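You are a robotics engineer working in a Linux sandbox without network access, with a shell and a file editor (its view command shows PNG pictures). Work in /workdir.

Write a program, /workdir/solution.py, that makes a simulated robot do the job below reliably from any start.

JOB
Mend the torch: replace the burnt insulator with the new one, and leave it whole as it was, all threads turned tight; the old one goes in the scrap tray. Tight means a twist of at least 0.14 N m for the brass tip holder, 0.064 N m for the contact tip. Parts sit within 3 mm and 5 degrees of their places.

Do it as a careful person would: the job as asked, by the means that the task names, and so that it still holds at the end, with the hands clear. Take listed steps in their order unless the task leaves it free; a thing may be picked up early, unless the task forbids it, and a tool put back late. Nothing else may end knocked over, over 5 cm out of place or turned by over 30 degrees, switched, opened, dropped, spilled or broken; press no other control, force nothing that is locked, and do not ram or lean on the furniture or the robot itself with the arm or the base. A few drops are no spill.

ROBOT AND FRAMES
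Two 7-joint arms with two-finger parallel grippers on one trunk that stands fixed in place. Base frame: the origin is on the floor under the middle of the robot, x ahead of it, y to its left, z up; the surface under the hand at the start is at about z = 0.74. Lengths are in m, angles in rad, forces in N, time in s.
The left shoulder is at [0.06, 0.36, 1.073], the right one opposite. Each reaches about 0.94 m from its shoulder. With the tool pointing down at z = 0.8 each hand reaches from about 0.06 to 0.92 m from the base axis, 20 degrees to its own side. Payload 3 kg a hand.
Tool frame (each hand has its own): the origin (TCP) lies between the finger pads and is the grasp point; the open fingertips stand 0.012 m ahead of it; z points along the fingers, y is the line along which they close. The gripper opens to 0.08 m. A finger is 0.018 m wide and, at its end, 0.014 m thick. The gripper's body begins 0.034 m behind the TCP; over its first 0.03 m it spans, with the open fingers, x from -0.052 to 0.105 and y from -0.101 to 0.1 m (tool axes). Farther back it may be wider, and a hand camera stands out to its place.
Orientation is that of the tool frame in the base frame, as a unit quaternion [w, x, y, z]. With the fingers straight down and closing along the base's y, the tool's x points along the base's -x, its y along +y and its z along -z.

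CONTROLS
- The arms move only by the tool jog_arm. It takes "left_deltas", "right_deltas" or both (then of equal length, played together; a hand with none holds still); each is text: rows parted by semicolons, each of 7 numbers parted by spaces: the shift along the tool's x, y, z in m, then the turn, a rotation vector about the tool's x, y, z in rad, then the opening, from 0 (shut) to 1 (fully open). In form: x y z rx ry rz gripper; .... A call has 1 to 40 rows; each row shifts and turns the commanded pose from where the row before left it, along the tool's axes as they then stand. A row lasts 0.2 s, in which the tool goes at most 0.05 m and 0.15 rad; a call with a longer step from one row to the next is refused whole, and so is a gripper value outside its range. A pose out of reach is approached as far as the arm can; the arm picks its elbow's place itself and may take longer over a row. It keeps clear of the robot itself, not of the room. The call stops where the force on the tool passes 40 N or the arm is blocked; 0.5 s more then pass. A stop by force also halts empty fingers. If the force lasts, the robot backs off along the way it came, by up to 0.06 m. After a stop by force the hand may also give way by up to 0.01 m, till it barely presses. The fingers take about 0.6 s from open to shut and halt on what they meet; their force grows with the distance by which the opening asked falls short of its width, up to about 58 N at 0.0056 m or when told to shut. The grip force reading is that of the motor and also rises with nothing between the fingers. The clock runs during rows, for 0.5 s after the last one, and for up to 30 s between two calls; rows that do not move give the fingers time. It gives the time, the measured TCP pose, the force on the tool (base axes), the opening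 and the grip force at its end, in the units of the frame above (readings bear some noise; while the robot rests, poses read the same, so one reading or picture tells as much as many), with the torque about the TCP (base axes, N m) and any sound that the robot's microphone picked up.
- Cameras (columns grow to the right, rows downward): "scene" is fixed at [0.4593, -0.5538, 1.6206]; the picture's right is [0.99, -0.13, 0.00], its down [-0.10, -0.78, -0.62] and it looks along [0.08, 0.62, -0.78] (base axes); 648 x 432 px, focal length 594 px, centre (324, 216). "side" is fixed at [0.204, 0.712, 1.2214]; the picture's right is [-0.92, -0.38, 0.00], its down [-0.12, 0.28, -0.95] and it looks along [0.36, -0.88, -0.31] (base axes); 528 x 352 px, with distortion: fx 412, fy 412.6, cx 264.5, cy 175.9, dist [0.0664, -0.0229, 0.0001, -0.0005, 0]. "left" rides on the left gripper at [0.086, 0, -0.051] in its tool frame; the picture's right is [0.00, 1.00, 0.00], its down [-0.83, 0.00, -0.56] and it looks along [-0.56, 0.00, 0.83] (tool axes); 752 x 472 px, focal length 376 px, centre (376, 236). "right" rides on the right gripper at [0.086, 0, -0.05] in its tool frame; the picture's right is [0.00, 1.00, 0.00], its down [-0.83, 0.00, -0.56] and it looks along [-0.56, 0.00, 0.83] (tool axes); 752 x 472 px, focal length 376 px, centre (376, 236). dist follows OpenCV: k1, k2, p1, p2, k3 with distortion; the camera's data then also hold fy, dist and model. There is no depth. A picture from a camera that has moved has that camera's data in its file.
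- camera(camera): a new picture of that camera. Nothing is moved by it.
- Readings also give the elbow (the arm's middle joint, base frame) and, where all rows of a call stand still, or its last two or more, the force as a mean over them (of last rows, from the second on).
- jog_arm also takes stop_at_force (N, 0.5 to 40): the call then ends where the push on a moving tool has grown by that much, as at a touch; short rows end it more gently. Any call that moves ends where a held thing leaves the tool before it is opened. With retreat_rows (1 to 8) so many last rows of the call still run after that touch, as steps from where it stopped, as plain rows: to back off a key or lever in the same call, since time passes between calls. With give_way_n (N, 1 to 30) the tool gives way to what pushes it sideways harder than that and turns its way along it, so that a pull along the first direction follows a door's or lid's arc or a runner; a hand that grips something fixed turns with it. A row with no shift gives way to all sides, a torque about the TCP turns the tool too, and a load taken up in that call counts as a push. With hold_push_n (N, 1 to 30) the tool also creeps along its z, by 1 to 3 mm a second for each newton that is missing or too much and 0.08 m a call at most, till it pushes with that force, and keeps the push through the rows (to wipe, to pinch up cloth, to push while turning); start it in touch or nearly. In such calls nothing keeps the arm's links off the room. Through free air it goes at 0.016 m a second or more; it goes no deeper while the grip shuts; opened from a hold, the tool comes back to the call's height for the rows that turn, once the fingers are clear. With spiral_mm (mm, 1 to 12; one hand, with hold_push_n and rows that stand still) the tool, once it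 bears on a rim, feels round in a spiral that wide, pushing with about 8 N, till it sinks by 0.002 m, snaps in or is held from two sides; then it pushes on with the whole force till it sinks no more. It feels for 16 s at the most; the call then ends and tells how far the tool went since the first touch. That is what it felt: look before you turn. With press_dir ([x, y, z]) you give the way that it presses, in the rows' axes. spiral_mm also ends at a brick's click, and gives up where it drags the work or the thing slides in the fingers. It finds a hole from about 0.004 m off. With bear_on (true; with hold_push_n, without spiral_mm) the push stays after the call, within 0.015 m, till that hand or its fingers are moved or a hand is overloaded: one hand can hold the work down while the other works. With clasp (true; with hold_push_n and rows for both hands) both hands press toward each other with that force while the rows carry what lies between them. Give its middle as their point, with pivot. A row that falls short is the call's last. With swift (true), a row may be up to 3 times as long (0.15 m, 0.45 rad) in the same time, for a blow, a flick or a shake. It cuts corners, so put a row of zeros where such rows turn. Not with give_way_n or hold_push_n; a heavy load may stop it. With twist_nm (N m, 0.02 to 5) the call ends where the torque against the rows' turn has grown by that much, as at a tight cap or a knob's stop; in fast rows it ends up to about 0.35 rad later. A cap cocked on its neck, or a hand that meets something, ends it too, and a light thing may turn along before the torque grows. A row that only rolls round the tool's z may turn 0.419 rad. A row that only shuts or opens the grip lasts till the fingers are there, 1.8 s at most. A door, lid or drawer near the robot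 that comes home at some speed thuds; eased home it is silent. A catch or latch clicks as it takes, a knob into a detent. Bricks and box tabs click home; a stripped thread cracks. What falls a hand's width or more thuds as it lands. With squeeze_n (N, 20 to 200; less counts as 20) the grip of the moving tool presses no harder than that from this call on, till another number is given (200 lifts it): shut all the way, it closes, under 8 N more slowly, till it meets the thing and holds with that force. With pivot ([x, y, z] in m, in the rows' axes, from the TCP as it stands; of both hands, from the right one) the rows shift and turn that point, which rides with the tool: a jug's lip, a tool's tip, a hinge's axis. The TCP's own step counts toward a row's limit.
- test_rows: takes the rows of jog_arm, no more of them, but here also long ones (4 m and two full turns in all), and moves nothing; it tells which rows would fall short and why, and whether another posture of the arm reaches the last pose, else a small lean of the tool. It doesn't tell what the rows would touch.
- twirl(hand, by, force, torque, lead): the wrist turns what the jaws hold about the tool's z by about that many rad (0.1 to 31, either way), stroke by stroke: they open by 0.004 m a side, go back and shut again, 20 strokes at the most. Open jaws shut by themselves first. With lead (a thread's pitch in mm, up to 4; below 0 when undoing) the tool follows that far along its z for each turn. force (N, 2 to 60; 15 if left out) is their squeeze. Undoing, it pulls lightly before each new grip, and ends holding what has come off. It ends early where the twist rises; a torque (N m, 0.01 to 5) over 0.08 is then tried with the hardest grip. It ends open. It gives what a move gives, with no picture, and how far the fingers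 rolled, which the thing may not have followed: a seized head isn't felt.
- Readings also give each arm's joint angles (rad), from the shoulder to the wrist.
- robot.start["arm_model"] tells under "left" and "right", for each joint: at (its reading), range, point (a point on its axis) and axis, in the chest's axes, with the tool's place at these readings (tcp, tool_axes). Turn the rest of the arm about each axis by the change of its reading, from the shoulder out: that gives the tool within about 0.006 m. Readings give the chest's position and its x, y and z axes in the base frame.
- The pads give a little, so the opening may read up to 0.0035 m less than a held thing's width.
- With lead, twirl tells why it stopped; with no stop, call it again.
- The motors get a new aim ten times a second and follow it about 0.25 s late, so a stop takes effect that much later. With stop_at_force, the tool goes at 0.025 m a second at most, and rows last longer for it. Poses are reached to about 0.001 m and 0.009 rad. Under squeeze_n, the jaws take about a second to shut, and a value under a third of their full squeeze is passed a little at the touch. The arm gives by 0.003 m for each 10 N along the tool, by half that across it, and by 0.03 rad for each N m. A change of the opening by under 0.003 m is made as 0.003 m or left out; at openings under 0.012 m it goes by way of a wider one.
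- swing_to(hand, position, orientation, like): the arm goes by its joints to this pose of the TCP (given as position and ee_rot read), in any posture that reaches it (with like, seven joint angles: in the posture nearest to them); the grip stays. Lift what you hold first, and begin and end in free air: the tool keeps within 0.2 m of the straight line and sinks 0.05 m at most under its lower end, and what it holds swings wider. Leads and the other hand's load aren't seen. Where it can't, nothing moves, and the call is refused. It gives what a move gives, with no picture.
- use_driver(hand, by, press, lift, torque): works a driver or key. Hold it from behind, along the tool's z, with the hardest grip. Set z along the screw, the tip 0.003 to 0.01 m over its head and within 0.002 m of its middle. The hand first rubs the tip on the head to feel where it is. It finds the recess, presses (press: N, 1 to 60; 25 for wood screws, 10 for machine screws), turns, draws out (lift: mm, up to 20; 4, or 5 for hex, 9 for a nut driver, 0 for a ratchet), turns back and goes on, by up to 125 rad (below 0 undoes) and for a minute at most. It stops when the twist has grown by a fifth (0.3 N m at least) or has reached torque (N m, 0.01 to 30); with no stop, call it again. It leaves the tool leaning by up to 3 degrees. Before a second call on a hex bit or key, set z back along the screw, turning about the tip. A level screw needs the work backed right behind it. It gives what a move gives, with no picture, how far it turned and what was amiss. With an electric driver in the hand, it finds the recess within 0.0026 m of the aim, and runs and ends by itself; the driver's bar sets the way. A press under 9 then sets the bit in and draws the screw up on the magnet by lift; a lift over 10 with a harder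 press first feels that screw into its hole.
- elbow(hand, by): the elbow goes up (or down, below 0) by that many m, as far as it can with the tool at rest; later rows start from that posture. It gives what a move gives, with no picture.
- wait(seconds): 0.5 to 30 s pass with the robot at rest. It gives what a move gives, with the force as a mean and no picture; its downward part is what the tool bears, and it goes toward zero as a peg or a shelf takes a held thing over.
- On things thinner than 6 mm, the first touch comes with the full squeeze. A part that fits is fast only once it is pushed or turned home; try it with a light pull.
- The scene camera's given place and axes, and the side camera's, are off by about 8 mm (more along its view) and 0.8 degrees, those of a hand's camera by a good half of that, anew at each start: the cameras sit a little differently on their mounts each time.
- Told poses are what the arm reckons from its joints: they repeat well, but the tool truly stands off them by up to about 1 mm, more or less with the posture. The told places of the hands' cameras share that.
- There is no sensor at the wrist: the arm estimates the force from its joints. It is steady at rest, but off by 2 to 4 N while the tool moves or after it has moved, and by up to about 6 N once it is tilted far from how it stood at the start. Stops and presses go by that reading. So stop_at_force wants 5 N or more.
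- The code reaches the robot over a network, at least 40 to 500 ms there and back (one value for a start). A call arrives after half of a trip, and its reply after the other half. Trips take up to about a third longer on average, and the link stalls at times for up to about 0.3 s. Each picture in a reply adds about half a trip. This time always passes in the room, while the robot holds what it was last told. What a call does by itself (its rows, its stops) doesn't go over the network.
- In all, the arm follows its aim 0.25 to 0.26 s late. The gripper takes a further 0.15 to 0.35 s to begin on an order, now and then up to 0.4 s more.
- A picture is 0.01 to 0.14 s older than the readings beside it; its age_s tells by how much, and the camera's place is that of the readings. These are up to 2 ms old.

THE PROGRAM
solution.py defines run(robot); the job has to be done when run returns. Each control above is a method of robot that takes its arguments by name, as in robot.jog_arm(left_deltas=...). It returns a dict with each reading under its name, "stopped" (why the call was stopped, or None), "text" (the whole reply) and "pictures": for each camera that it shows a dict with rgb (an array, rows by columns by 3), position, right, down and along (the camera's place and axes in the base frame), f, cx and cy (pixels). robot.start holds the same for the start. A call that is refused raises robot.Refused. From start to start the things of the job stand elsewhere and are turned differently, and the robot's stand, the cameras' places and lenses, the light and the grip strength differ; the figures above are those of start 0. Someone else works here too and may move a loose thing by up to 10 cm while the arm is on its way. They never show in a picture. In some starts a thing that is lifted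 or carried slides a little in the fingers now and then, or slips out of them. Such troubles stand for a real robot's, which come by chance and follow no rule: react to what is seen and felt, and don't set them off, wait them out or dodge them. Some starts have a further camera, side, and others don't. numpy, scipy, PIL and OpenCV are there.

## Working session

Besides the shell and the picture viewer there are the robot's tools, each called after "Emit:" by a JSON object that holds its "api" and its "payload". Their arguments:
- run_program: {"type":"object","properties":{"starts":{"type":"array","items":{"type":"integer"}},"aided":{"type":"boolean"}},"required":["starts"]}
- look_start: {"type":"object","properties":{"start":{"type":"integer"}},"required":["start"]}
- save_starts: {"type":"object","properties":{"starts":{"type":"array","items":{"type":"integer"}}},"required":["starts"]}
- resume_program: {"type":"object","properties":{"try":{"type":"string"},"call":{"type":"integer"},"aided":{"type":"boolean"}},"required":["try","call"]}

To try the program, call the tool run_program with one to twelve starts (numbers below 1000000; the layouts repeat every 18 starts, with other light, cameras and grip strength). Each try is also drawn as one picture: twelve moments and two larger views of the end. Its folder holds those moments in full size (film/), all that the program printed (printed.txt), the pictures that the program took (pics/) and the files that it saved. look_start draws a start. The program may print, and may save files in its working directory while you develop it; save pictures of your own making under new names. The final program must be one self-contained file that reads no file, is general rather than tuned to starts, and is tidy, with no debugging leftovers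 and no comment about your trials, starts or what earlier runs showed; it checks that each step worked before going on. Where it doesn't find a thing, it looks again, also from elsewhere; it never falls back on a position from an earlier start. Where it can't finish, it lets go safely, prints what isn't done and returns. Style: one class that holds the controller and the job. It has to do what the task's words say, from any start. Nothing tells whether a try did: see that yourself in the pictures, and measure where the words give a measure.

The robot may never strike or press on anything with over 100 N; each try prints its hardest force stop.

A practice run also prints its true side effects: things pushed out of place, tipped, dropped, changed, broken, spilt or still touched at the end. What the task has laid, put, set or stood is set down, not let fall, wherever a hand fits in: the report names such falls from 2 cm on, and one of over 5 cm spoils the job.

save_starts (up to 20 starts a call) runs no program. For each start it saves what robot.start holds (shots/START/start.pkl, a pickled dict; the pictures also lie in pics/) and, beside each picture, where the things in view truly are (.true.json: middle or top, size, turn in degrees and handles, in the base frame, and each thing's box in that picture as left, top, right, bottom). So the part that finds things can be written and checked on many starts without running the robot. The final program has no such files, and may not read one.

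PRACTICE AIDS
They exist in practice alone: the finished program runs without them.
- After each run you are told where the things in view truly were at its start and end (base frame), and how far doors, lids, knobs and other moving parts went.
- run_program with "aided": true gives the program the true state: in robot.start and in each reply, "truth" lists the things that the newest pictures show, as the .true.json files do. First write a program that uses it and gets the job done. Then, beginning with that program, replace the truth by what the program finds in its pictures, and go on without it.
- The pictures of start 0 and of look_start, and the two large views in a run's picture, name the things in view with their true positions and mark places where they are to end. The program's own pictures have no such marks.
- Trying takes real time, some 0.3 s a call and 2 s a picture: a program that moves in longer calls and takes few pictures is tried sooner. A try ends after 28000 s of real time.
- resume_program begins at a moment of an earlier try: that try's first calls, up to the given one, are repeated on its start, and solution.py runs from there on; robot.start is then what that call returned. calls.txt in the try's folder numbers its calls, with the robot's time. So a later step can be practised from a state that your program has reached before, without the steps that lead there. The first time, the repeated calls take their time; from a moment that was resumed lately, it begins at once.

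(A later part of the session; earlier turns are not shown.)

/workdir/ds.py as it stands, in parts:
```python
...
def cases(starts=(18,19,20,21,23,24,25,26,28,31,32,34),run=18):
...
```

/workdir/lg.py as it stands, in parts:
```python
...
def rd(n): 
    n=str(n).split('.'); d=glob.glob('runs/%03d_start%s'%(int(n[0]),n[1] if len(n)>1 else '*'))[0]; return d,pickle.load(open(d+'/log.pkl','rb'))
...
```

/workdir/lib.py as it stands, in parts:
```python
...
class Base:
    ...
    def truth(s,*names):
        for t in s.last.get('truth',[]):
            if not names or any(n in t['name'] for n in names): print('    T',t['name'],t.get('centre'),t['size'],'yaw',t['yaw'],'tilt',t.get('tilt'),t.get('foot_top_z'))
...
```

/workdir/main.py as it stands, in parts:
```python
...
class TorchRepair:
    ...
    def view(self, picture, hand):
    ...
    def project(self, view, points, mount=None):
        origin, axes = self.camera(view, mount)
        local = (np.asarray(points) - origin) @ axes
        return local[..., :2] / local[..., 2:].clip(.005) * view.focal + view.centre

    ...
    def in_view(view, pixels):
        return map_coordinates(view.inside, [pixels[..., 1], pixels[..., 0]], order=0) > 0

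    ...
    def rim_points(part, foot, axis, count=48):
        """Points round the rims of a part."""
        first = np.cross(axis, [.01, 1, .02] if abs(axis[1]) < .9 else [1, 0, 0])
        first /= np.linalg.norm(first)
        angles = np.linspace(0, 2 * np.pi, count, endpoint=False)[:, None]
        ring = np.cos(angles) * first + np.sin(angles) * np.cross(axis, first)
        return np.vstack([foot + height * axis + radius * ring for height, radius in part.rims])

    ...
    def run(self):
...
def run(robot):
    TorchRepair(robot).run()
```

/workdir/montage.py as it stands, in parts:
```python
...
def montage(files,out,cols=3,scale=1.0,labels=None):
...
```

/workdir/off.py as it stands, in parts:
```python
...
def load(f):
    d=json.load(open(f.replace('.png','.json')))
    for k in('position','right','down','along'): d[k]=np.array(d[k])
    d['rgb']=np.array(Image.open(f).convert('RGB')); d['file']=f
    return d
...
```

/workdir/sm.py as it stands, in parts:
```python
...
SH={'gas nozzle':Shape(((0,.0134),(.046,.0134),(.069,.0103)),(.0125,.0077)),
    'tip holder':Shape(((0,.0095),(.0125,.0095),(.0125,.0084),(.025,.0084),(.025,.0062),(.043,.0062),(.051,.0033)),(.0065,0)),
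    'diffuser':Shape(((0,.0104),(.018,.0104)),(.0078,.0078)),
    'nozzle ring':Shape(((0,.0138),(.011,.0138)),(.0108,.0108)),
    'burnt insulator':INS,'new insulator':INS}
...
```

```bash
cd /workdir; cat main.py dev.py > solution.py; cp main.py old/main_v2.py; ls runs | tail -30; ls runs/017_start14; cat t5.py; cat t4.py | head -60; cat montage.py off.py
```

```text
014_start0
015_start0
016_start1
016_start10
016_start3
016_start4
017_start1
017_start13
017_start14
017_start15
017_start16
017_start2
017_start3
017_start4
017_start5
017_start6
017_start7
017_start8
018_start18
018_start19
018_start20
018_start21
018_start23
018_start24
018_start25
018_start26
018_start28
018_start31
018_start32
018_start34
calls.txt
film
film.png
log.pkl
pics
printed.txt
solution.py
from sm import *
ims=[];out={}
for run in ('17.5','17.6','17.8','17.13','17.14','17.15','17.16'):
    r=Run(run); j=r.job
    for n in r.pics():
        e=r.L[n-1]
        if not e['held'] or 'overviews' in e['where']: continue
        v=r.view(n); v.clear[:]=1; v.edges=edge_map(v); part=SH[e['held'][0]]; half=part.rims[-1][0]/2
        R=j.rotation(v.pose); m0=v.pose[:3]+R@(e['held'][1]+half*e['held'][2]); a=R@e['held'][2]
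        g=np.mgrid[-.003:.0031:.0002,-.001:.0011:.0002,-.004:.0081:.0002].reshape(3,-1).T
        s=np.concatenate([likeness(j,[v],[v.edges],part,m0+c@R.T,np.tile(a,(len(c),1))) for c in np.array_split(g,4)])
        z=np.arange(-.006,.03,.0002); s1=likeness(j,[v],[v.edges],part,m0+z[:,None]*R[:,2],np.tile(a,(len(z),1)))
        t=v.truth[NAMES[e['held'][0]]]; d=(np.array(t['centre'])+(.013*a if 'holder' in e['held'][0] else 0)-m0)@R*1000
        out.setdefault(e['held'][0],[]).append('%s %-9s true %s 3dof %s %.2f  1dof %.1f %.2f (far %.2f)'%(run,e['where'][-2],d.round(1),g[s.argmax()]*1000,s.max(),z[s1.argmax()]*1000,s1.max(),s1[np.abs(z-z[s1.argmax()])>.002].max()))
        if run=='17.14' and e['where'][-2] in('put_on','take_off'): ims.append(overlay(j,v,part,m0+R@g[s.argmax()],a,110,1))
for k,l in out.items(): print(k); print('\n'.join(l[::3]))
montage(ims,'tmp/a.png',5,1.2)
from sm import *
res=pickle.load(open('tmp/sm.pkl','rb'))
data={}
for s,name,close,m,a,sc,tm in res:
    if np.linalg.norm(m-tm)>.003 or name=='burnt insulator': continue
    r=Run('18.%d'%s); vs=[r.view(n) for n in close[:3]]
    for v in vs: v.edges=edge_map(v)
    if abs(a[2])>.995: a=np.array([0,0,np.sign(a[2])]); m=np.r_[m[:2],tm[2]]
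    data.setdefault(name,[]).append([r.job,vs,m,a])
def mk(name,p):
    p=[x/1000 for x in p]
    if name=='tip holder': return Shape(((0,p[0]),(p[1],p[0]),(p[1],p[2]),(p[3],p[2]),(p[3],p[4]),(p[5],p[4]),(p[6],p[7])),(p[8],0))
    if name=='gas nozzle': return Shape(((0,p[0]),(p[1],p[0]),(p[2],p[3])),(p[4],p[5]))
    if name=='new insulator': return Shape(((0,p[0]),(p[1],p[0]),(p[1],p[2]),(p[3],p[2])),(p[4],p[5]))
    return Shape(((0,p[0]),(p[1],p[0])),(p[2],p[2]))
P={'tip holder':[9.5,12,8.7,25,6,40,51,2.8,5],'gas nozzle':[13.5,46,69,9.8,11.3,7.85],'new insulator':[13.5,11,10.4,20,7.9,7.9],'diffuser':[10.5,18,7.6],'nozzle ring':[14,11,11]}
for name,p in P.items():
    D=data[name]
    def f(p): 
        sh=mk(name,p); return np.mean([likeness(j,vs,[v.edges for v in vs],sh,m[None],a[None])[0] for j,vs,m,a in D])
    for it in range(3):
        for d in D:
            up=abs(d[3][2])==1
            _,d[2],d[3]=refine(d[0],d[1],mk(name,p),d[2],d[3],(.0006,.0006,0 if up else .0006,0 if up else .02))
        for i in range(len(p)):
            c=[p[:i]+[p[i]+x]+p[i+1:] for x in (0,-.1,.1,-.25,.25,-.5,.5,-1,1,-2,2)]
            p=max(c,key=f)
        print(name,np.round(p,2),'%.3f'%f(p),flush=True)
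    if name=='tip holder':
        montage([overlay(j,vs[1],mk(name,p),m,a,66,3) for j,vs,m,a in D[:8]],'tmp/a.png',4,.9)
import sys
from PIL import Image, ImageDraw
def montage(files,out,cols=3,scale=1.0,labels=None):
    ims=[Image.open(f).convert('RGB') if isinstance(f,str) else f for f in files]
    ims=[i.resize((int(i.width*scale),int(i.height*scale)),Image.LANCZOS) for i in ims]
    w=max(i.width for i in ims);h=max(i.height for i in ims)
    rows=(len(ims)+cols-1)//cols
    M=Image.new('RGB',(w*cols,h*rows))
    for k,i in enumerate(ims):
        M.paste(i,((k%cols)*w,(k//cols)*h))
        ImageDraw.Draw(M).text(((k%cols)*w+3,(k//cols)*h+3),str(labels[k] if labels else (files[k] if isinstance(files[k],str) else k))[-40:],fill=(255,255,0))
    M.save(out)
if __name__=='__main__':
    montage(sys.argv[4:],sys.argv[1],int(sys.argv[2]),float(sys.argv[3]))
import json,glob,numpy as np,cv2
from PIL import Image
from scipy.spatial.transform import Rotation as Rot
np.set_printoptions(suppress=True,precision=4,linewidth=200)
def load(f):
    d=json.load(open(f.replace('.png','.json')))
    for k in('position','right','down','along'): d[k]=np.array(d[k])
    d['rgb']=np.array(Image.open(f).convert('RGB')); d['file']=f
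    return d
def frame(v,e=np.zeros(6)):
    C=np.c_[v['right'],v['down'],v['along']]; U,_,Vt=np.linalg.svd(C); C=U@Vt
    return v['position']+C@e[:3],C@Rot.from_rotvec(e[3:6]).as_matrix()
def proj(v,P,e=np.zeros(6)):
    o,C=frame(v,e); q=(np.asarray(P)-o)@C
    return q[...,:2]/q[...,2:]*v['f']+[v['cx']-.5,v['cy']-.5]
def back(v,uv,z,e=np.zeros(6)):
    o,C=frame(v,e); uv=np.asarray(uv,float)
    d=np.concatenate([(uv-[v['cx']-.5,v['cy']-.5])/v['f'],np.ones(uv.shape[:-1]+(1,))],-1)@C.T
    return o+d*((z-o[2])/d[...,2:])
def ortho(v,x0,x1,y0,y1,z,res,e=np.zeros(6)):
    xs=np.arange(x0,x1,res);ys=np.arange(y0,y1,res)
    G=np.stack(np.meshgrid(xs,ys,[z],indexing='ij'),-1)[:,:,0]
    uv=proj(v,G,e).astype(np.float32)
    return cv2.remap(v['rgb'],uv[...,0],uv[...,1],cv2.INTER_CUBIC)
```

View /workdir/start0/pics/000_scene.png

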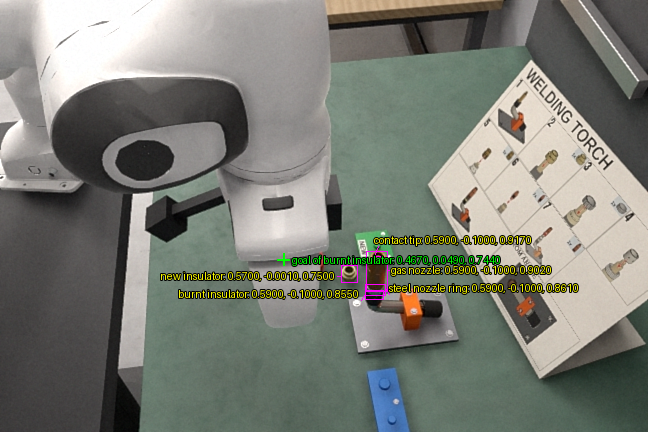

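View /workdir/runs/017_start14/film.png

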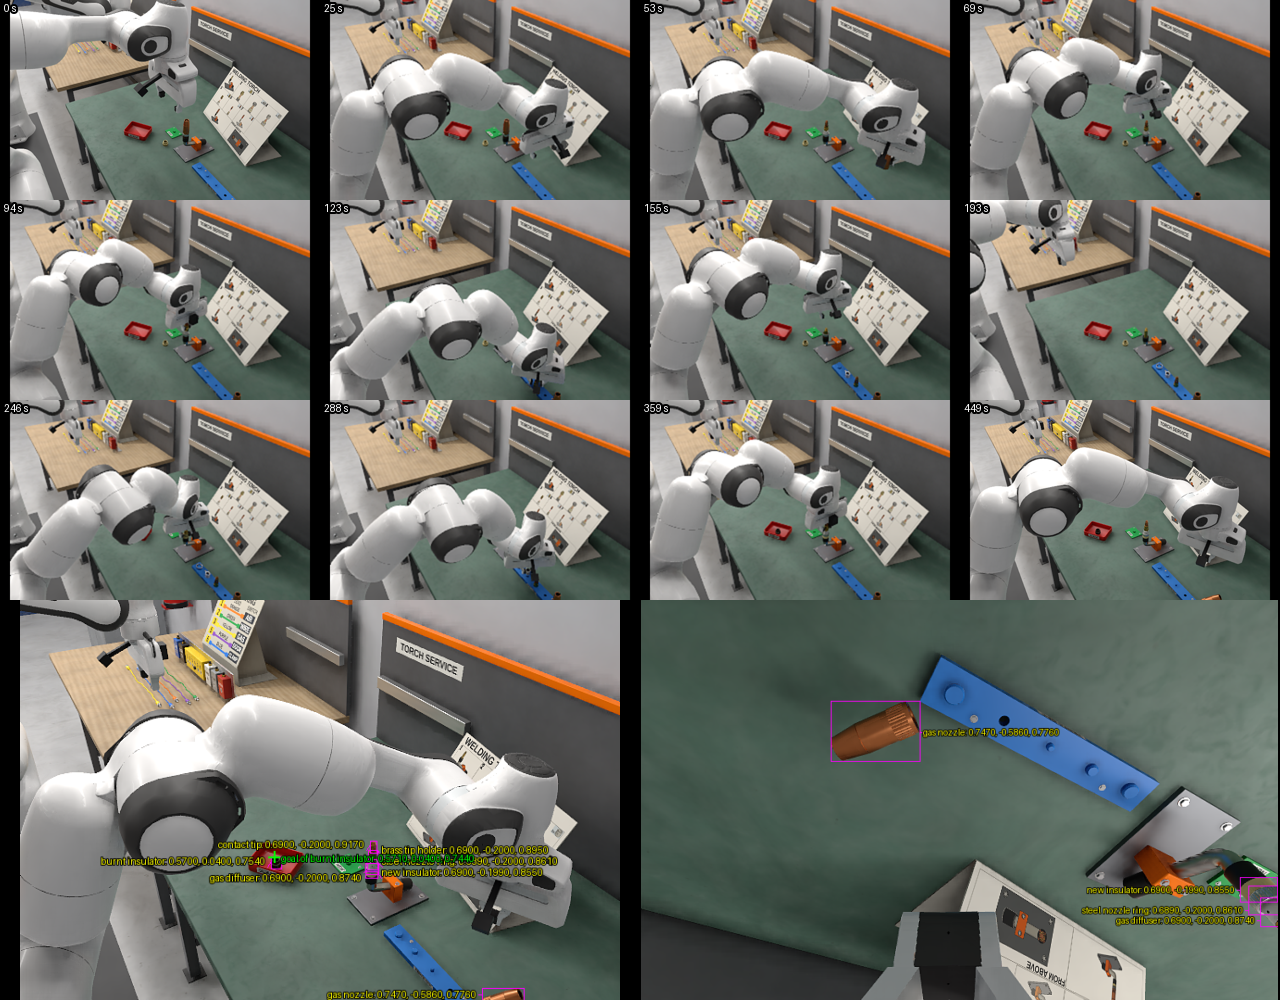

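```bash
cd /workdir; python3 - <<'E'
import json,glob
for s in range(18):
    tr={}
    for f in glob.glob(f'shots/{s}/**/*.true.json',recursive=True):
        d=json.load(open(f))
        for t in (d if isinstance(d,list) else d.get('things',d)):
            tr[t['name']]=t
    def c(k):
        for n,t in tr.items():
            if k in n: 
                v=t.get('centre') or t.get('top') or t.get('middle'); return '(%.3f %.3f %.3f y%s t%s)'%(*v,t.get('yaw'),t.get('tilt'))
        return '-'
    print(s,'tip',c('contact tip'),'new',c('new ins'),'goal',c('goal'))
print(list(tr))
E
python3 lg.py 17.14 20 70 | cut -c1-200
```

```text
0 tip (0.590 -0.100 0.917 y-90.0 t0) new (0.570 -0.001 0.750 y67.0 t0) goal -
1 tip (0.590 -0.100 0.917 y-90.0 t0) new (0.527 -0.018 0.750 y-104.0 t0) goal -
2 tip (0.740 -0.150 0.917 y-90.0 t0) new (0.629 -0.068 0.750 y-157.0 t0) goal -
3 tip (0.640 -0.150 0.917 y-90.0 t0) new (0.677 -0.225 0.750 y-141.0 t0) goal -
4 tip (0.590 -0.200 0.917 y-90.0 t0) new (0.694 -0.171 0.758 y-163.0 t0) goal -
5 tip (0.590 -0.200 0.917 y-90.0 t0) new (0.417 -0.139 0.750 y39.0 t0) goal -
6 tip (0.640 -0.200 0.917 y-90.0 t0) new (0.589 -0.106 0.750 y4.0 t0) goal -
7 tip (0.590 -0.150 0.917 y-90.0 t0) new (0.708 0.000 0.750 y-71.0 t0) goal -
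8 tip (0.640 -0.150 0.917 y-90.0 t0) new (0.480 -0.103 0.750 y-26.0 t0) goal -
9 tip (0.690 -0.150 0.917 y-90.0 t0) new (0.798 -0.033 0.750 y134.0 t0) goal -
10 tip (0.640 -0.150 0.917 y-90.0 t0) new (0.750 -0.093 0.755 y-74.0 t31) goal -
11 tip (0.740 -0.200 0.917 y-90.0 t0) new (0.811 0.055 0.750 y-80.0 t0) goal -
12 tip (0.690 -0.050 0.917 y-90.0 t0) new (0.723 0.190 0.750 y145.0 t0) goal -
13 tip (0.640 -0.100 0.917 y-90.0 t0) new (0.560 0.028 0.750 y100.0 t0) goal -
14 tip (0.690 -0.200 0.917 y-90.0 t0) new (0.646 -0.101 0.750 y-54.0 t0) goal -
15 tip (0.590 -0.150 0.917 y-90.0 t0) new (0.545 0.022 0.750 y-72.0 t0) goal -
16 tip (0.590 -0.200 0.917 y-90.0 t0) new (0.488 -0.111 0.750 y-156.0 t0) goal -
17 tip (0.690 -0.050 0.917 y-90.0 t0) new (0.601 0.115 0.750 y161.0 t0) goal -
['new insulator', 'steel nozzle ring', 'contact tip', 'gas nozzle', 'burnt insulator', 'torch scrap']
20 came _run_code/survey                         
21 jog_ take_off/travel/go                       t37 r p[ 689.8 -199.1  967.5] y1.36 F[ 1.4 -0.2  1.7] g80.0/0 
22 jog_ take_off/set_gap                         t38 r p[ 689.8 -199.2  967. ] y1.35 F[0.9 0.3 1.6] g38.4/0 
23 jog_ take_off/go                              t39 r p[ 689.6 -199.1  952.9] y1.35 F[0.4 1.5 2.8] g38.4/0 
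24 jog_ take_off/take/lower/go                   t42 r p[ 689.6 -199.3  905.4] y1.35 F[0.5 0.8 1.8] g38.4/0 
25 jog_ take_off/take/lower/go                   t42 r p[ 690.2 -199.   903.6] y1.35 F[0.3 0.9 1.4] g38.4/0 
26 jog_ take_off/take/shut                       t44 r p[ 690.4 -199.1  903.7] y1.35 F[1.3 0.7 1.4] g26.6/54 
27 jog_ take_off/go                              t46 r p[ 690.2 -199.1  929.8] y1.35 F[ 1.1  1.5 -0.3] g26.6/54 |gas n [ 690 -200  928] y-90 t0 d[ 0.5 -0.  -0.3]  heard: pop
28 jog_ take_off/go                              t48 r p[ 689.9 -198.9  984.9] y1.35 F[0.7 0.  0.6] g26.6/54 |gas n [ 689 -200  983] y-90 t0 d[ 0.8  0.6 -0.2] 
29 came _run_code/take_off                       |gas n [ 689 -200  983] y-90 t0 
30 jog_ set_down/travel/go                       t49 r p[ 689.6 -199.   998.3] y1.35 F[ 0.1 -0.1  0.3] g26.6/54 |gas n [ 689 -200  996] y-90 t0 d[0.7 0.4 0.2] 
31 swin set_down/travel                          t50 r p[ 689.6 -198.7  998.6] y1.35 F[-0.1  0.3  0.5] g26.6/54 |gas n [ 689 -199  997] y-90 t0 d[-0.   0.5 -0.5] 
32 jog_ set_down/travel/go                       t53 r p[ 690.7 -529.1  998.4] y0.50 F[0.6 0.7 0.1] g26.6/54 |gas n [ 690 -530  997] y-139 t0 d[ 0.6 -0.5 -0.7] 
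33 jog_ set_down/travel/go                       t56 r p[ 690.3 -529.9  803.9] y0.50 F[-0.2 -0.3  0.5] g26.6/55 |gas n [ 689 -530  802] y-139 t0 d[ 0.7  0.5 -0.2] 
34 came _run_code/set_down                       |gas n [ 689 -530  802] y-139 t0 
35 jog_ set_down/lower/go                        t58 r p[ 690.  -529.5  790. ] y0.50 F[0.6 0.7 0.7] g26.6/54 |gas n [ 689 -530  788] y-139 t0 d[ 0.7  0.  -0.1] 
36 jog_ set_down/lower/go                        t59 r p[ 690.1 -529.4  788.6] y0.50 F[0.4 0.7 1.1] g26.6/54 |gas n [ 689 -530  787] y-139 t0 d[ 0.8  0.  -0.5] 
37 jog_ set_down/let_go/set_gap                  t60 r p[ 690.2 -529.4  788.9] y0.50 F[0.3 0.5 2.1] g36.5/0 |gas n [ 689 -530  786] y-139 t0 d[0.9 0.  0.8] 
38 jog_ set_down/go                              t62 r p[ 689.7 -529.8  843.2] y0.50 F[0.5 0.9 2.3] g36.5/0 
39 jog_ take_off/travel/go                       t64 r p[ 690.3 -529.   978.4] y0.50 F[0.5 0.2 0.8] g36.5/0 
40 swin take_off/travel                          t64 r p[ 690.4 -529.1  978.4] y0.50 F[ 0.2 -0.1  1.1] g36.5/0 
41 jog_ take_off/travel/go                       t67 r p[ 689.5 -199.9  977.9] y1.35 F[0.2 0.4 1.1] g36.5/0 
42 jog_ take_off/travel/go                       t68 r p[ 689.4 -199.4  965.9] y1.35 F[0.  0.1 1.5] g36.5/0 
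43 jog_ take_off/set_gap                         t69 r p[ 689.4 -199.4  965.8] y1.35 F[0.1 0.1 1.2] g30.7/0 
44 jog_ take_off/go                              t70 r p[ 689.4 -199.4  950.5] y1.35 F[1.1 0.6 2.2] g30.7/0 
45 jog_ take_off/unscrew/lower/go                t72 r p[ 689.6 -199.5  902.1] y1.35 F[0.8 0.2 3.1] g30.7/0 
46 jog_ take_off/unscrew/stroke/set_gap          t73 r p[ 689.6 -199.5  902.2] y1.35 F[0.8 0.2 2.9] g27.5/0 
47 jog_ take_off/unscrew/stroke/go               t76 r p[ 690.  -199.5  902.3] y-1.50 F[0.7 0.2 2.3] g27.5/0 
48 jog_ take_off/unscrew/stroke/shut             t77 r p[ 690.4 -199.6  902.6] y-1.50 F[4.2 0.5 2.8] g17.6/55 
49 jog_ take_off/unscrew/stroke/go               t80 r p[ 690.3 -199.7  903.6] y-2.73 F[4.4 0.1 0.3] g17.6/54 
50 jog_ take_off/unscrew/stroke/set_gap          t81 r p[ 689.2 -199.3  903.9] y-2.73 F[0.8 0.9 1.3] g27.5/0 
51 jog_ take_off/unscrew/stroke/go               t84 r p[ 689.7 -199.5  904. ] y-1.50 F[1.1 0.3 1.2] g27.5/0 
52 jog_ take_off/unscrew/stroke/shut             t85 r p[ 690.3 -199.4  903.9] y-1.50 F[2.4 0.2 1. ] g17.3/54 
53 jog_ take_off/unscrew/stroke/go               t89 r p[ 690.3 -199.7  905. ] y-2.72 F[ 3.7 -1.   0.8] g17.3/54 
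54 jog_ take_off/unscrew/stroke/set_gap          t90 r p[ 689.6 -199.3  904.9] y-2.73 F[ 0.6 -0.3  1.7] g28.2/0 
55 jog_ take_off/unscrew/stroke/go               t93 r p[ 690.1 -199.4  904.8] y-1.51 F[ 0.6 -0.1  0.8] g28.2/0 
56 jog_ take_off/unscrew/stroke/shut             t94 r p[ 690.4 -200.1  904.7] y-1.50 F[ 2.8 -1.3  0.8] g17.3/54 
57 jog_ take_off/unscrew/stroke/go               t97 r p[ 689.5 -199.9  905.9] y-2.73 F[0.8 0.9 1.3] g17.3/54 
58 jog_ take_off/unscrew/stroke/set_gap          t98 r p[ 689.5 -199.8  906. ] y-2.73 F[0.9 0.9 1.8] g28.2/0 
59 jog_ take_off/unscrew/stroke/go               t101 r p[ 689.  -200.1  906.3] y-1.51 F[0.6 0.1 1.7] g28.2/0 
60 jog_ take_off/unscrew/stroke/shut             t103 r p[ 690.3 -199.6  906.4] y-1.50 F[3.4 0.9 1.9] g17.3/54 
61 jog_ take_off/unscrew/stroke/go               t106 r p[ 689.7 -199.5  907.1] y-2.73 F[0.6 0.6 0.2] g17.3/54 
62 jog_ take_off/unscrew/is_fast/go              t107 r p[ 689.8 -199.3  911.7] y-2.73 F[1.  0.5 0.6] g17.3/54 
63 jog_ take_off/unscrew/is_fast/go              t108 r p[ 689.9 -199.8  907.3] y-2.73 F[0.6 0.2 1. ] g17.3/54 
64 jog_ take_off/go                              t109 r p[ 689.8 -199.5  911. ] y-2.73 F[-0.2  0.5  1.2] g17.3/54 
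65 jog_ take_off/go                              t110 r p[ 689.6 -199.6  923.4] y-2.73 F[-0.4 -0.2  1.6] g17.3/53 
66 came _run_code/take_off                       |brass [ 690 -199  917] y-12 t0 
67 jog_ set_down/travel/go                       t112 r p[ 688.8 -199.8  981.4] y-2.73 F[ 0.4 -1.3  0.5] g17.3/54 |brass [ 689 -200  974] y-12 t0 d[0.1 0.3 0.4] 
68 swin set_down/travel                          t112 r p[ 688.8 -199.6  981.9] y-2.73 F[-0.1 -0.4  0.6] g17.3/54 |brass [ 689 -200  975] y-12 t0 d[ 0.   0.4 -0.1] 
69 jog_ set_down/travel/go                       t117 r p[ 689.6 -420.1  981.7] y0.80 F[-0.2  0.4 -0.1] g17.3/54 |brass [ 689 -420  975] y-170 t0 d[ 0.4  0.5 -0.3] 
70 jog_ set_down/travel/go                       t119 r p[ 689.7 -420.1  786.8] y0.80 F[0.3 1.1 1.7] g17.3/54 |brass [ 689 -420  780] y-170 t0 d[ 0.4  0.6 -0.2] 
```

```bash
cd /workdir; cat > t6.py <<'E'
from sm import *
res=pickle.load(open('tmp/sm.pkl','rb'))
fit={(s,name):(m,a) for s,name,close,m,a,sc,tm in res if np.linalg.norm(m-tm)<.003}
acc={};ims=[]
for c in cases():
    if (c.start,c.part.name) not in fit: continue
    m,a=fit[c.start,c.part.name]; j=c.run.job; sh=SH[c.part.name]
    P=j.rim_points(sh,m-a*sh.rims[-1][0]/2,a,16)
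    for n in c.over:
        v=c.run.view(n); px=j.project(v,P)
        if not j.in_view(v,px).all(): continue
        k=np.zeros(v.tint.shape[:2],np.uint8); cv2.fillConvexPoly(k,cv2.convexHull(px.astype(np.int32)),1); k=cv2.erode(k,np.ones((3,3)))
        acc.setdefault(c.part.name,[]).append(v.tint[k>0])
        if n==c.over[0] and c.start in(18,19,20,21,23,24):
            u=px.mean(0); ims.append(Image.fromarray(v.rgb.astype(np.uint8)).crop((u[0]-35,u[1]-35,u[0]+35,u[1]+35)))
for k,l in acc.items():
    t=np.vstack(l); print(k,len(l),len(t)); print(np.percentile(t,[5,20,35,50,65,80,95],axis=0).T.round(2))
pickle.dump(acc,open('tmp/col.pkl','wb'))
montage(ims,'tmp/a.png',9,2)
E
python3 t6.py
python3 - <<'E'
import pickle,glob,numpy as np
for d in sorted(glob.glob('/workdir/runs/01[678]_*')):
    L=pickle.load(open(d+'/log.pkl','rb')); seen={}
    for e in L:
        if e['held'] and e['held'][0]=='new insulator': break
        for t in e['out'].get('truth',[]):
            if t['name'] in('new insulator','torch scrap'):
                p=np.array(t.get('centre') or t.get('top'))
                if t['name'] in seen and np.linalg.norm(p-seen[t['name']])>.004: print(d[-11:],e['n'],e['where'][-4:],t['name'],seen[t['name']],p)
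                seen[t['name']]=p
E
```

```text
gas nozzle 26 26381
[[ 0.15  0.41  0.52  0.58  0.64  0.7   0.86]
 [-0.71 -0.55 -0.47 -0.38 -0.3  -0.21 -0.  ]
 [-2.12 -1.1  -0.93 -0.78 -0.53 -0.19  0.42]]
tip holder 28 9925
[[ 0.1   0.28  0.35  0.42  0.55  0.65  0.76]
 [-1.08 -0.83 -0.69 -0.57 -0.44 -0.28 -0.  ]
 [-1.09 -0.88 -0.73 -0.57 -0.41 -0.21  0.18]]
diffuser 32 9499
[[ 0.07  0.16  0.18  0.19  0.2   0.21  0.33]
 [-0.05  0.04  0.06  0.07  0.07  0.09  0.17]
 [-0.87 -0.34  0.02  0.27  0.46  0.61  0.77]]
burnt insulator 29 11302
[[ 0.07  0.25  0.31  0.35  0.39  0.44  0.52]
 [-0.21 -0.09 -0.06 -0.04 -0.02 -0.    0.04]
 [-2.55 -1.68 -1.24 -0.93 -0.73 -0.59 -0.33]]
new insulator 29 12365
[[ 0.18  0.24  0.26  0.27  0.28  0.3   0.36]
 [-0.6  -0.34 -0.26 -0.22 -0.2  -0.18 -0.11]
 [-1.2  -0.45 -0.11  0.17  0.37  0.51  0.67]]
nozzle ring 29 11932
[[-0.48 -0.01  0.08  0.15  0.17  0.2   0.23]
 [-0.03  0.02  0.07  0.1   0.11  0.14  0.65]
 [-0.88 -0.62 -0.43 -0.21  0.04  0.28  0.6 ]]
016_start10 150 ['look', 'travel', 'go', 'jog'] new insulator [ 0.75  -0.093  0.755] [ 0.759 -0.08   0.752]
```

View /workdir/tmp/a.png

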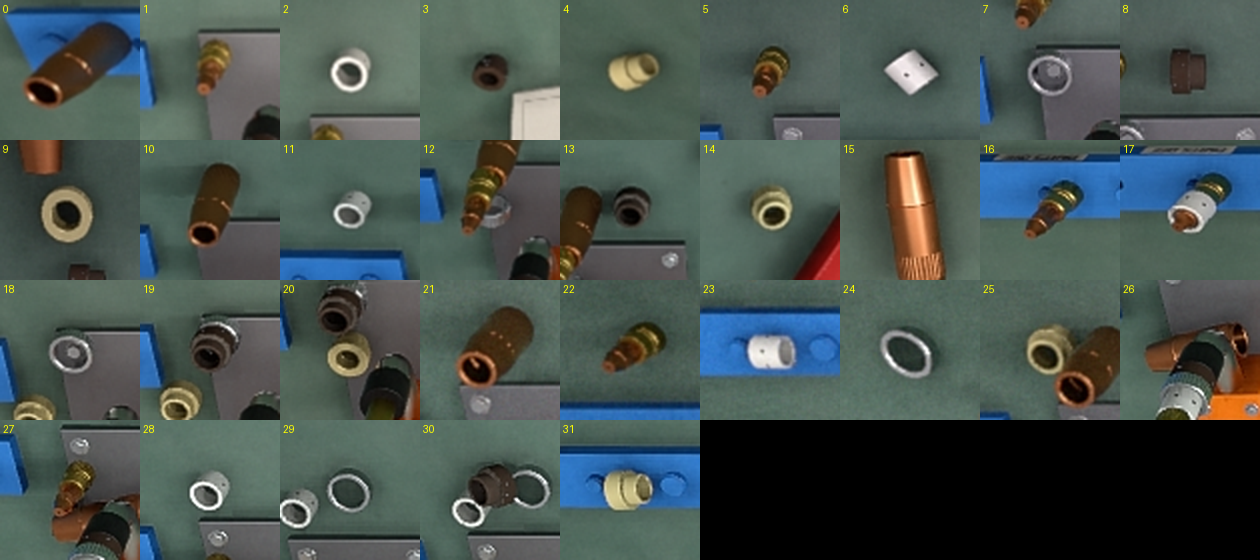

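```bash
cd /workdir; grep -h -E "TWIRL|TIGHT|SNAP|^ON|PULL" runs/017_start5/printed.txt runs/017_start13/printed.txt | cut -c1-220; python3 - <<'E'
import lg
d,L=lg.rd('17.5')
for e in L:
    if e['call']=='twirl': print(repr(e['out']['stopped'])); print(e['out']['text'][-400:])
d,L=lg.rd('17.14')
for e in L:
    if e['out'].get('stopped') and 'left' in e['out']['stopped']: print(e['out']['stopped'], e['out']['right_finger_gap'])
E
```

```text
PULL 0.0040000000000000036 1.4000000000000001
ON new insulator -0.00019999999999997797 [ 0.0004  0.0002 -0.0002  0.0029 -0.0013] [-2.0, 2.5, 2.8]
ON nozzle ring 0.000300000000000078 [-0.0001  0.0003  0.0003  0.0001  0.0013] [-1.3, 1.5, 0.0]
ON diffuser -9.999999999998899e-05 [ 0.0004  0.     -0.0001 -0.0014  0.0015] [-3.6, 1.4, 2.3]
ON tip holder 0.0007000000000000339 [ 0.0003 -0.0002  0.0045 -0.0063 -0.0009]
PULL 0.0 8.0
TWIRL tip holder gers rolled: 0.017 strokes: 2 stopped: the twist at the wrist rose to the torque asked for
TIGHT tip holder [-0.3, -0.14, 0.26] 58.0
TWIRL contact tip gers rolled: 0.017 strokes: 2 stopped: the twist at the wrist rose to the torque asked for
TIGHT contact tip [-0.32, -0.14, 0.07] 57.9
TIGHT tip holder [-0.24, 0.08, 0.22] 58.1
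ON gas nozzle 0.008400000000000074 [ 0.0004  0.0002  0.0084 -0.0027 -0.0031] [-0.3, 1.2, 0.4]
SNAP [ 0.0003  0.0003  0.     -0.0027 -0.0031] [-1.0, 3.4, 11.2]
PULL 0.0040999999999999925 -0.09999999999999998
ON new insulator -0.00019999999999997797 [ 0.0001 -0.0001 -0.0002  0.0011  0.0001] [1.1, 1.6, 1.5]
ON nozzle ring 0.0 [ 0.0004 -0.0001  0.     -0.0045  0.0001] [-1.3, 0.2, 0.9]
ON diffuser -0.00040000000000006697 [ 0.0001 -0.     -0.0004  0.0011  0.0014] [0.5, 1.1, 1.2]
ON tip holder 0.000700000000000145 [-0.0006 -0.0003  0.0045  0.0002  0.0019]
PULL 0.0 5.2
TWIRL tip holder gers rolled: 0.035 strokes: 2 stopped: the twist at the wrist rose to the torque asked for
TIGHT tip holder [0.11, 0.16, 0.11] 56.9
TWIRL contact tip gers rolled: 0.017 strokes: 2 stopped: the twist at the wrist rose to the torque asked for
TIGHT contact tip [-0.15, 0.13, 0.09] 57.3
TIGHT tip holder [0.01, 0.19, 0.06] 57.0
ON gas nozzle 0.008499999999999952 [ 0.0005  0.0003  0.0085 -0.0032  0.0028] [0.2, 2.0, 0.6]
SNAP [ 0.0007  0.0001 -0.0002 -0.0032  0.0014] [-0.6, -1.1, 9.1]
'the twist at the wrist rose to the torque asked for'
.54, 0.02]
right_moment: [-0.35, 0.07, 0.09]
right_finger_gap: 0.0286
right_grip_force: 0.0
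right_joint angles: [0.047, 0.265, 0.246, 2.204, -0.101, 0.681, -0.993]
right_elbow: [0.219, -0.332, 1.3569]
chest position: [-0.0001, 0.0001, 1.0731]
chest axes: [[1.0, 0.0, 0.0], [0.0, 1.0, 0.0], [0.0, 0.0, 1.0]]
fingers rolled: 0.017
strokes: 2
stopped: the twist at the wrist rose to the torque asked for
'the twist at the wrist rose to the torque asked for'
, -2.15]
right_moment: [-0.12, -0.2, 0.05]
right_finger_gap: 0.0191
right_grip_force: 0.0
right_joint angles: [0.054, 0.227, 0.243, 2.197, -0.082, 0.726, -1.016]
right_elbow: [0.2081, -0.3319, 1.3631]
chest position: [-0.0001, 0.0001, 1.0731]
chest axes: [[1.0, 0.0, 0.0], [0.0, 1.0, 0.0], [0.0, 0.0, 1.0]]
fingers rolled: 0.017
strokes: 2
stopped: the twist at the wrist rose to the torque asked for
stopped in row 5 (right hand): the held thing left the tool; the commanded pose is now the measured one 0.0
```

```bash
cd /workdir; cat > t7.py <<'E'
from sm import *
res=pickle.load(open('tmp/sm.pkl','rb')); ims=[]
for s,name,close,m,a,sc,tm in res:
    if name not in('diffuser','nozzle ring') or np.linalg.norm(m-tm)>.003: continue
    r=Run('18.%d'%s); v=r.view(close[0]); u=r.job.project(v,m)
    t=[x for k,x in v.truth.items() if name in k]
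    ims.append((Image.fromarray(v.rgb.astype(np.uint8)).crop((u[0]-50,u[1]-50,u[0]+50,u[1]+50)),'%d t%s'%(s,t[0]['tilt'] if t else '?')))
montage([i for i,_ in ims],'tmp/a.png',8,1.6,[l for _,l in ims])
E
python3 t7.py
```

```text
(no output)
```

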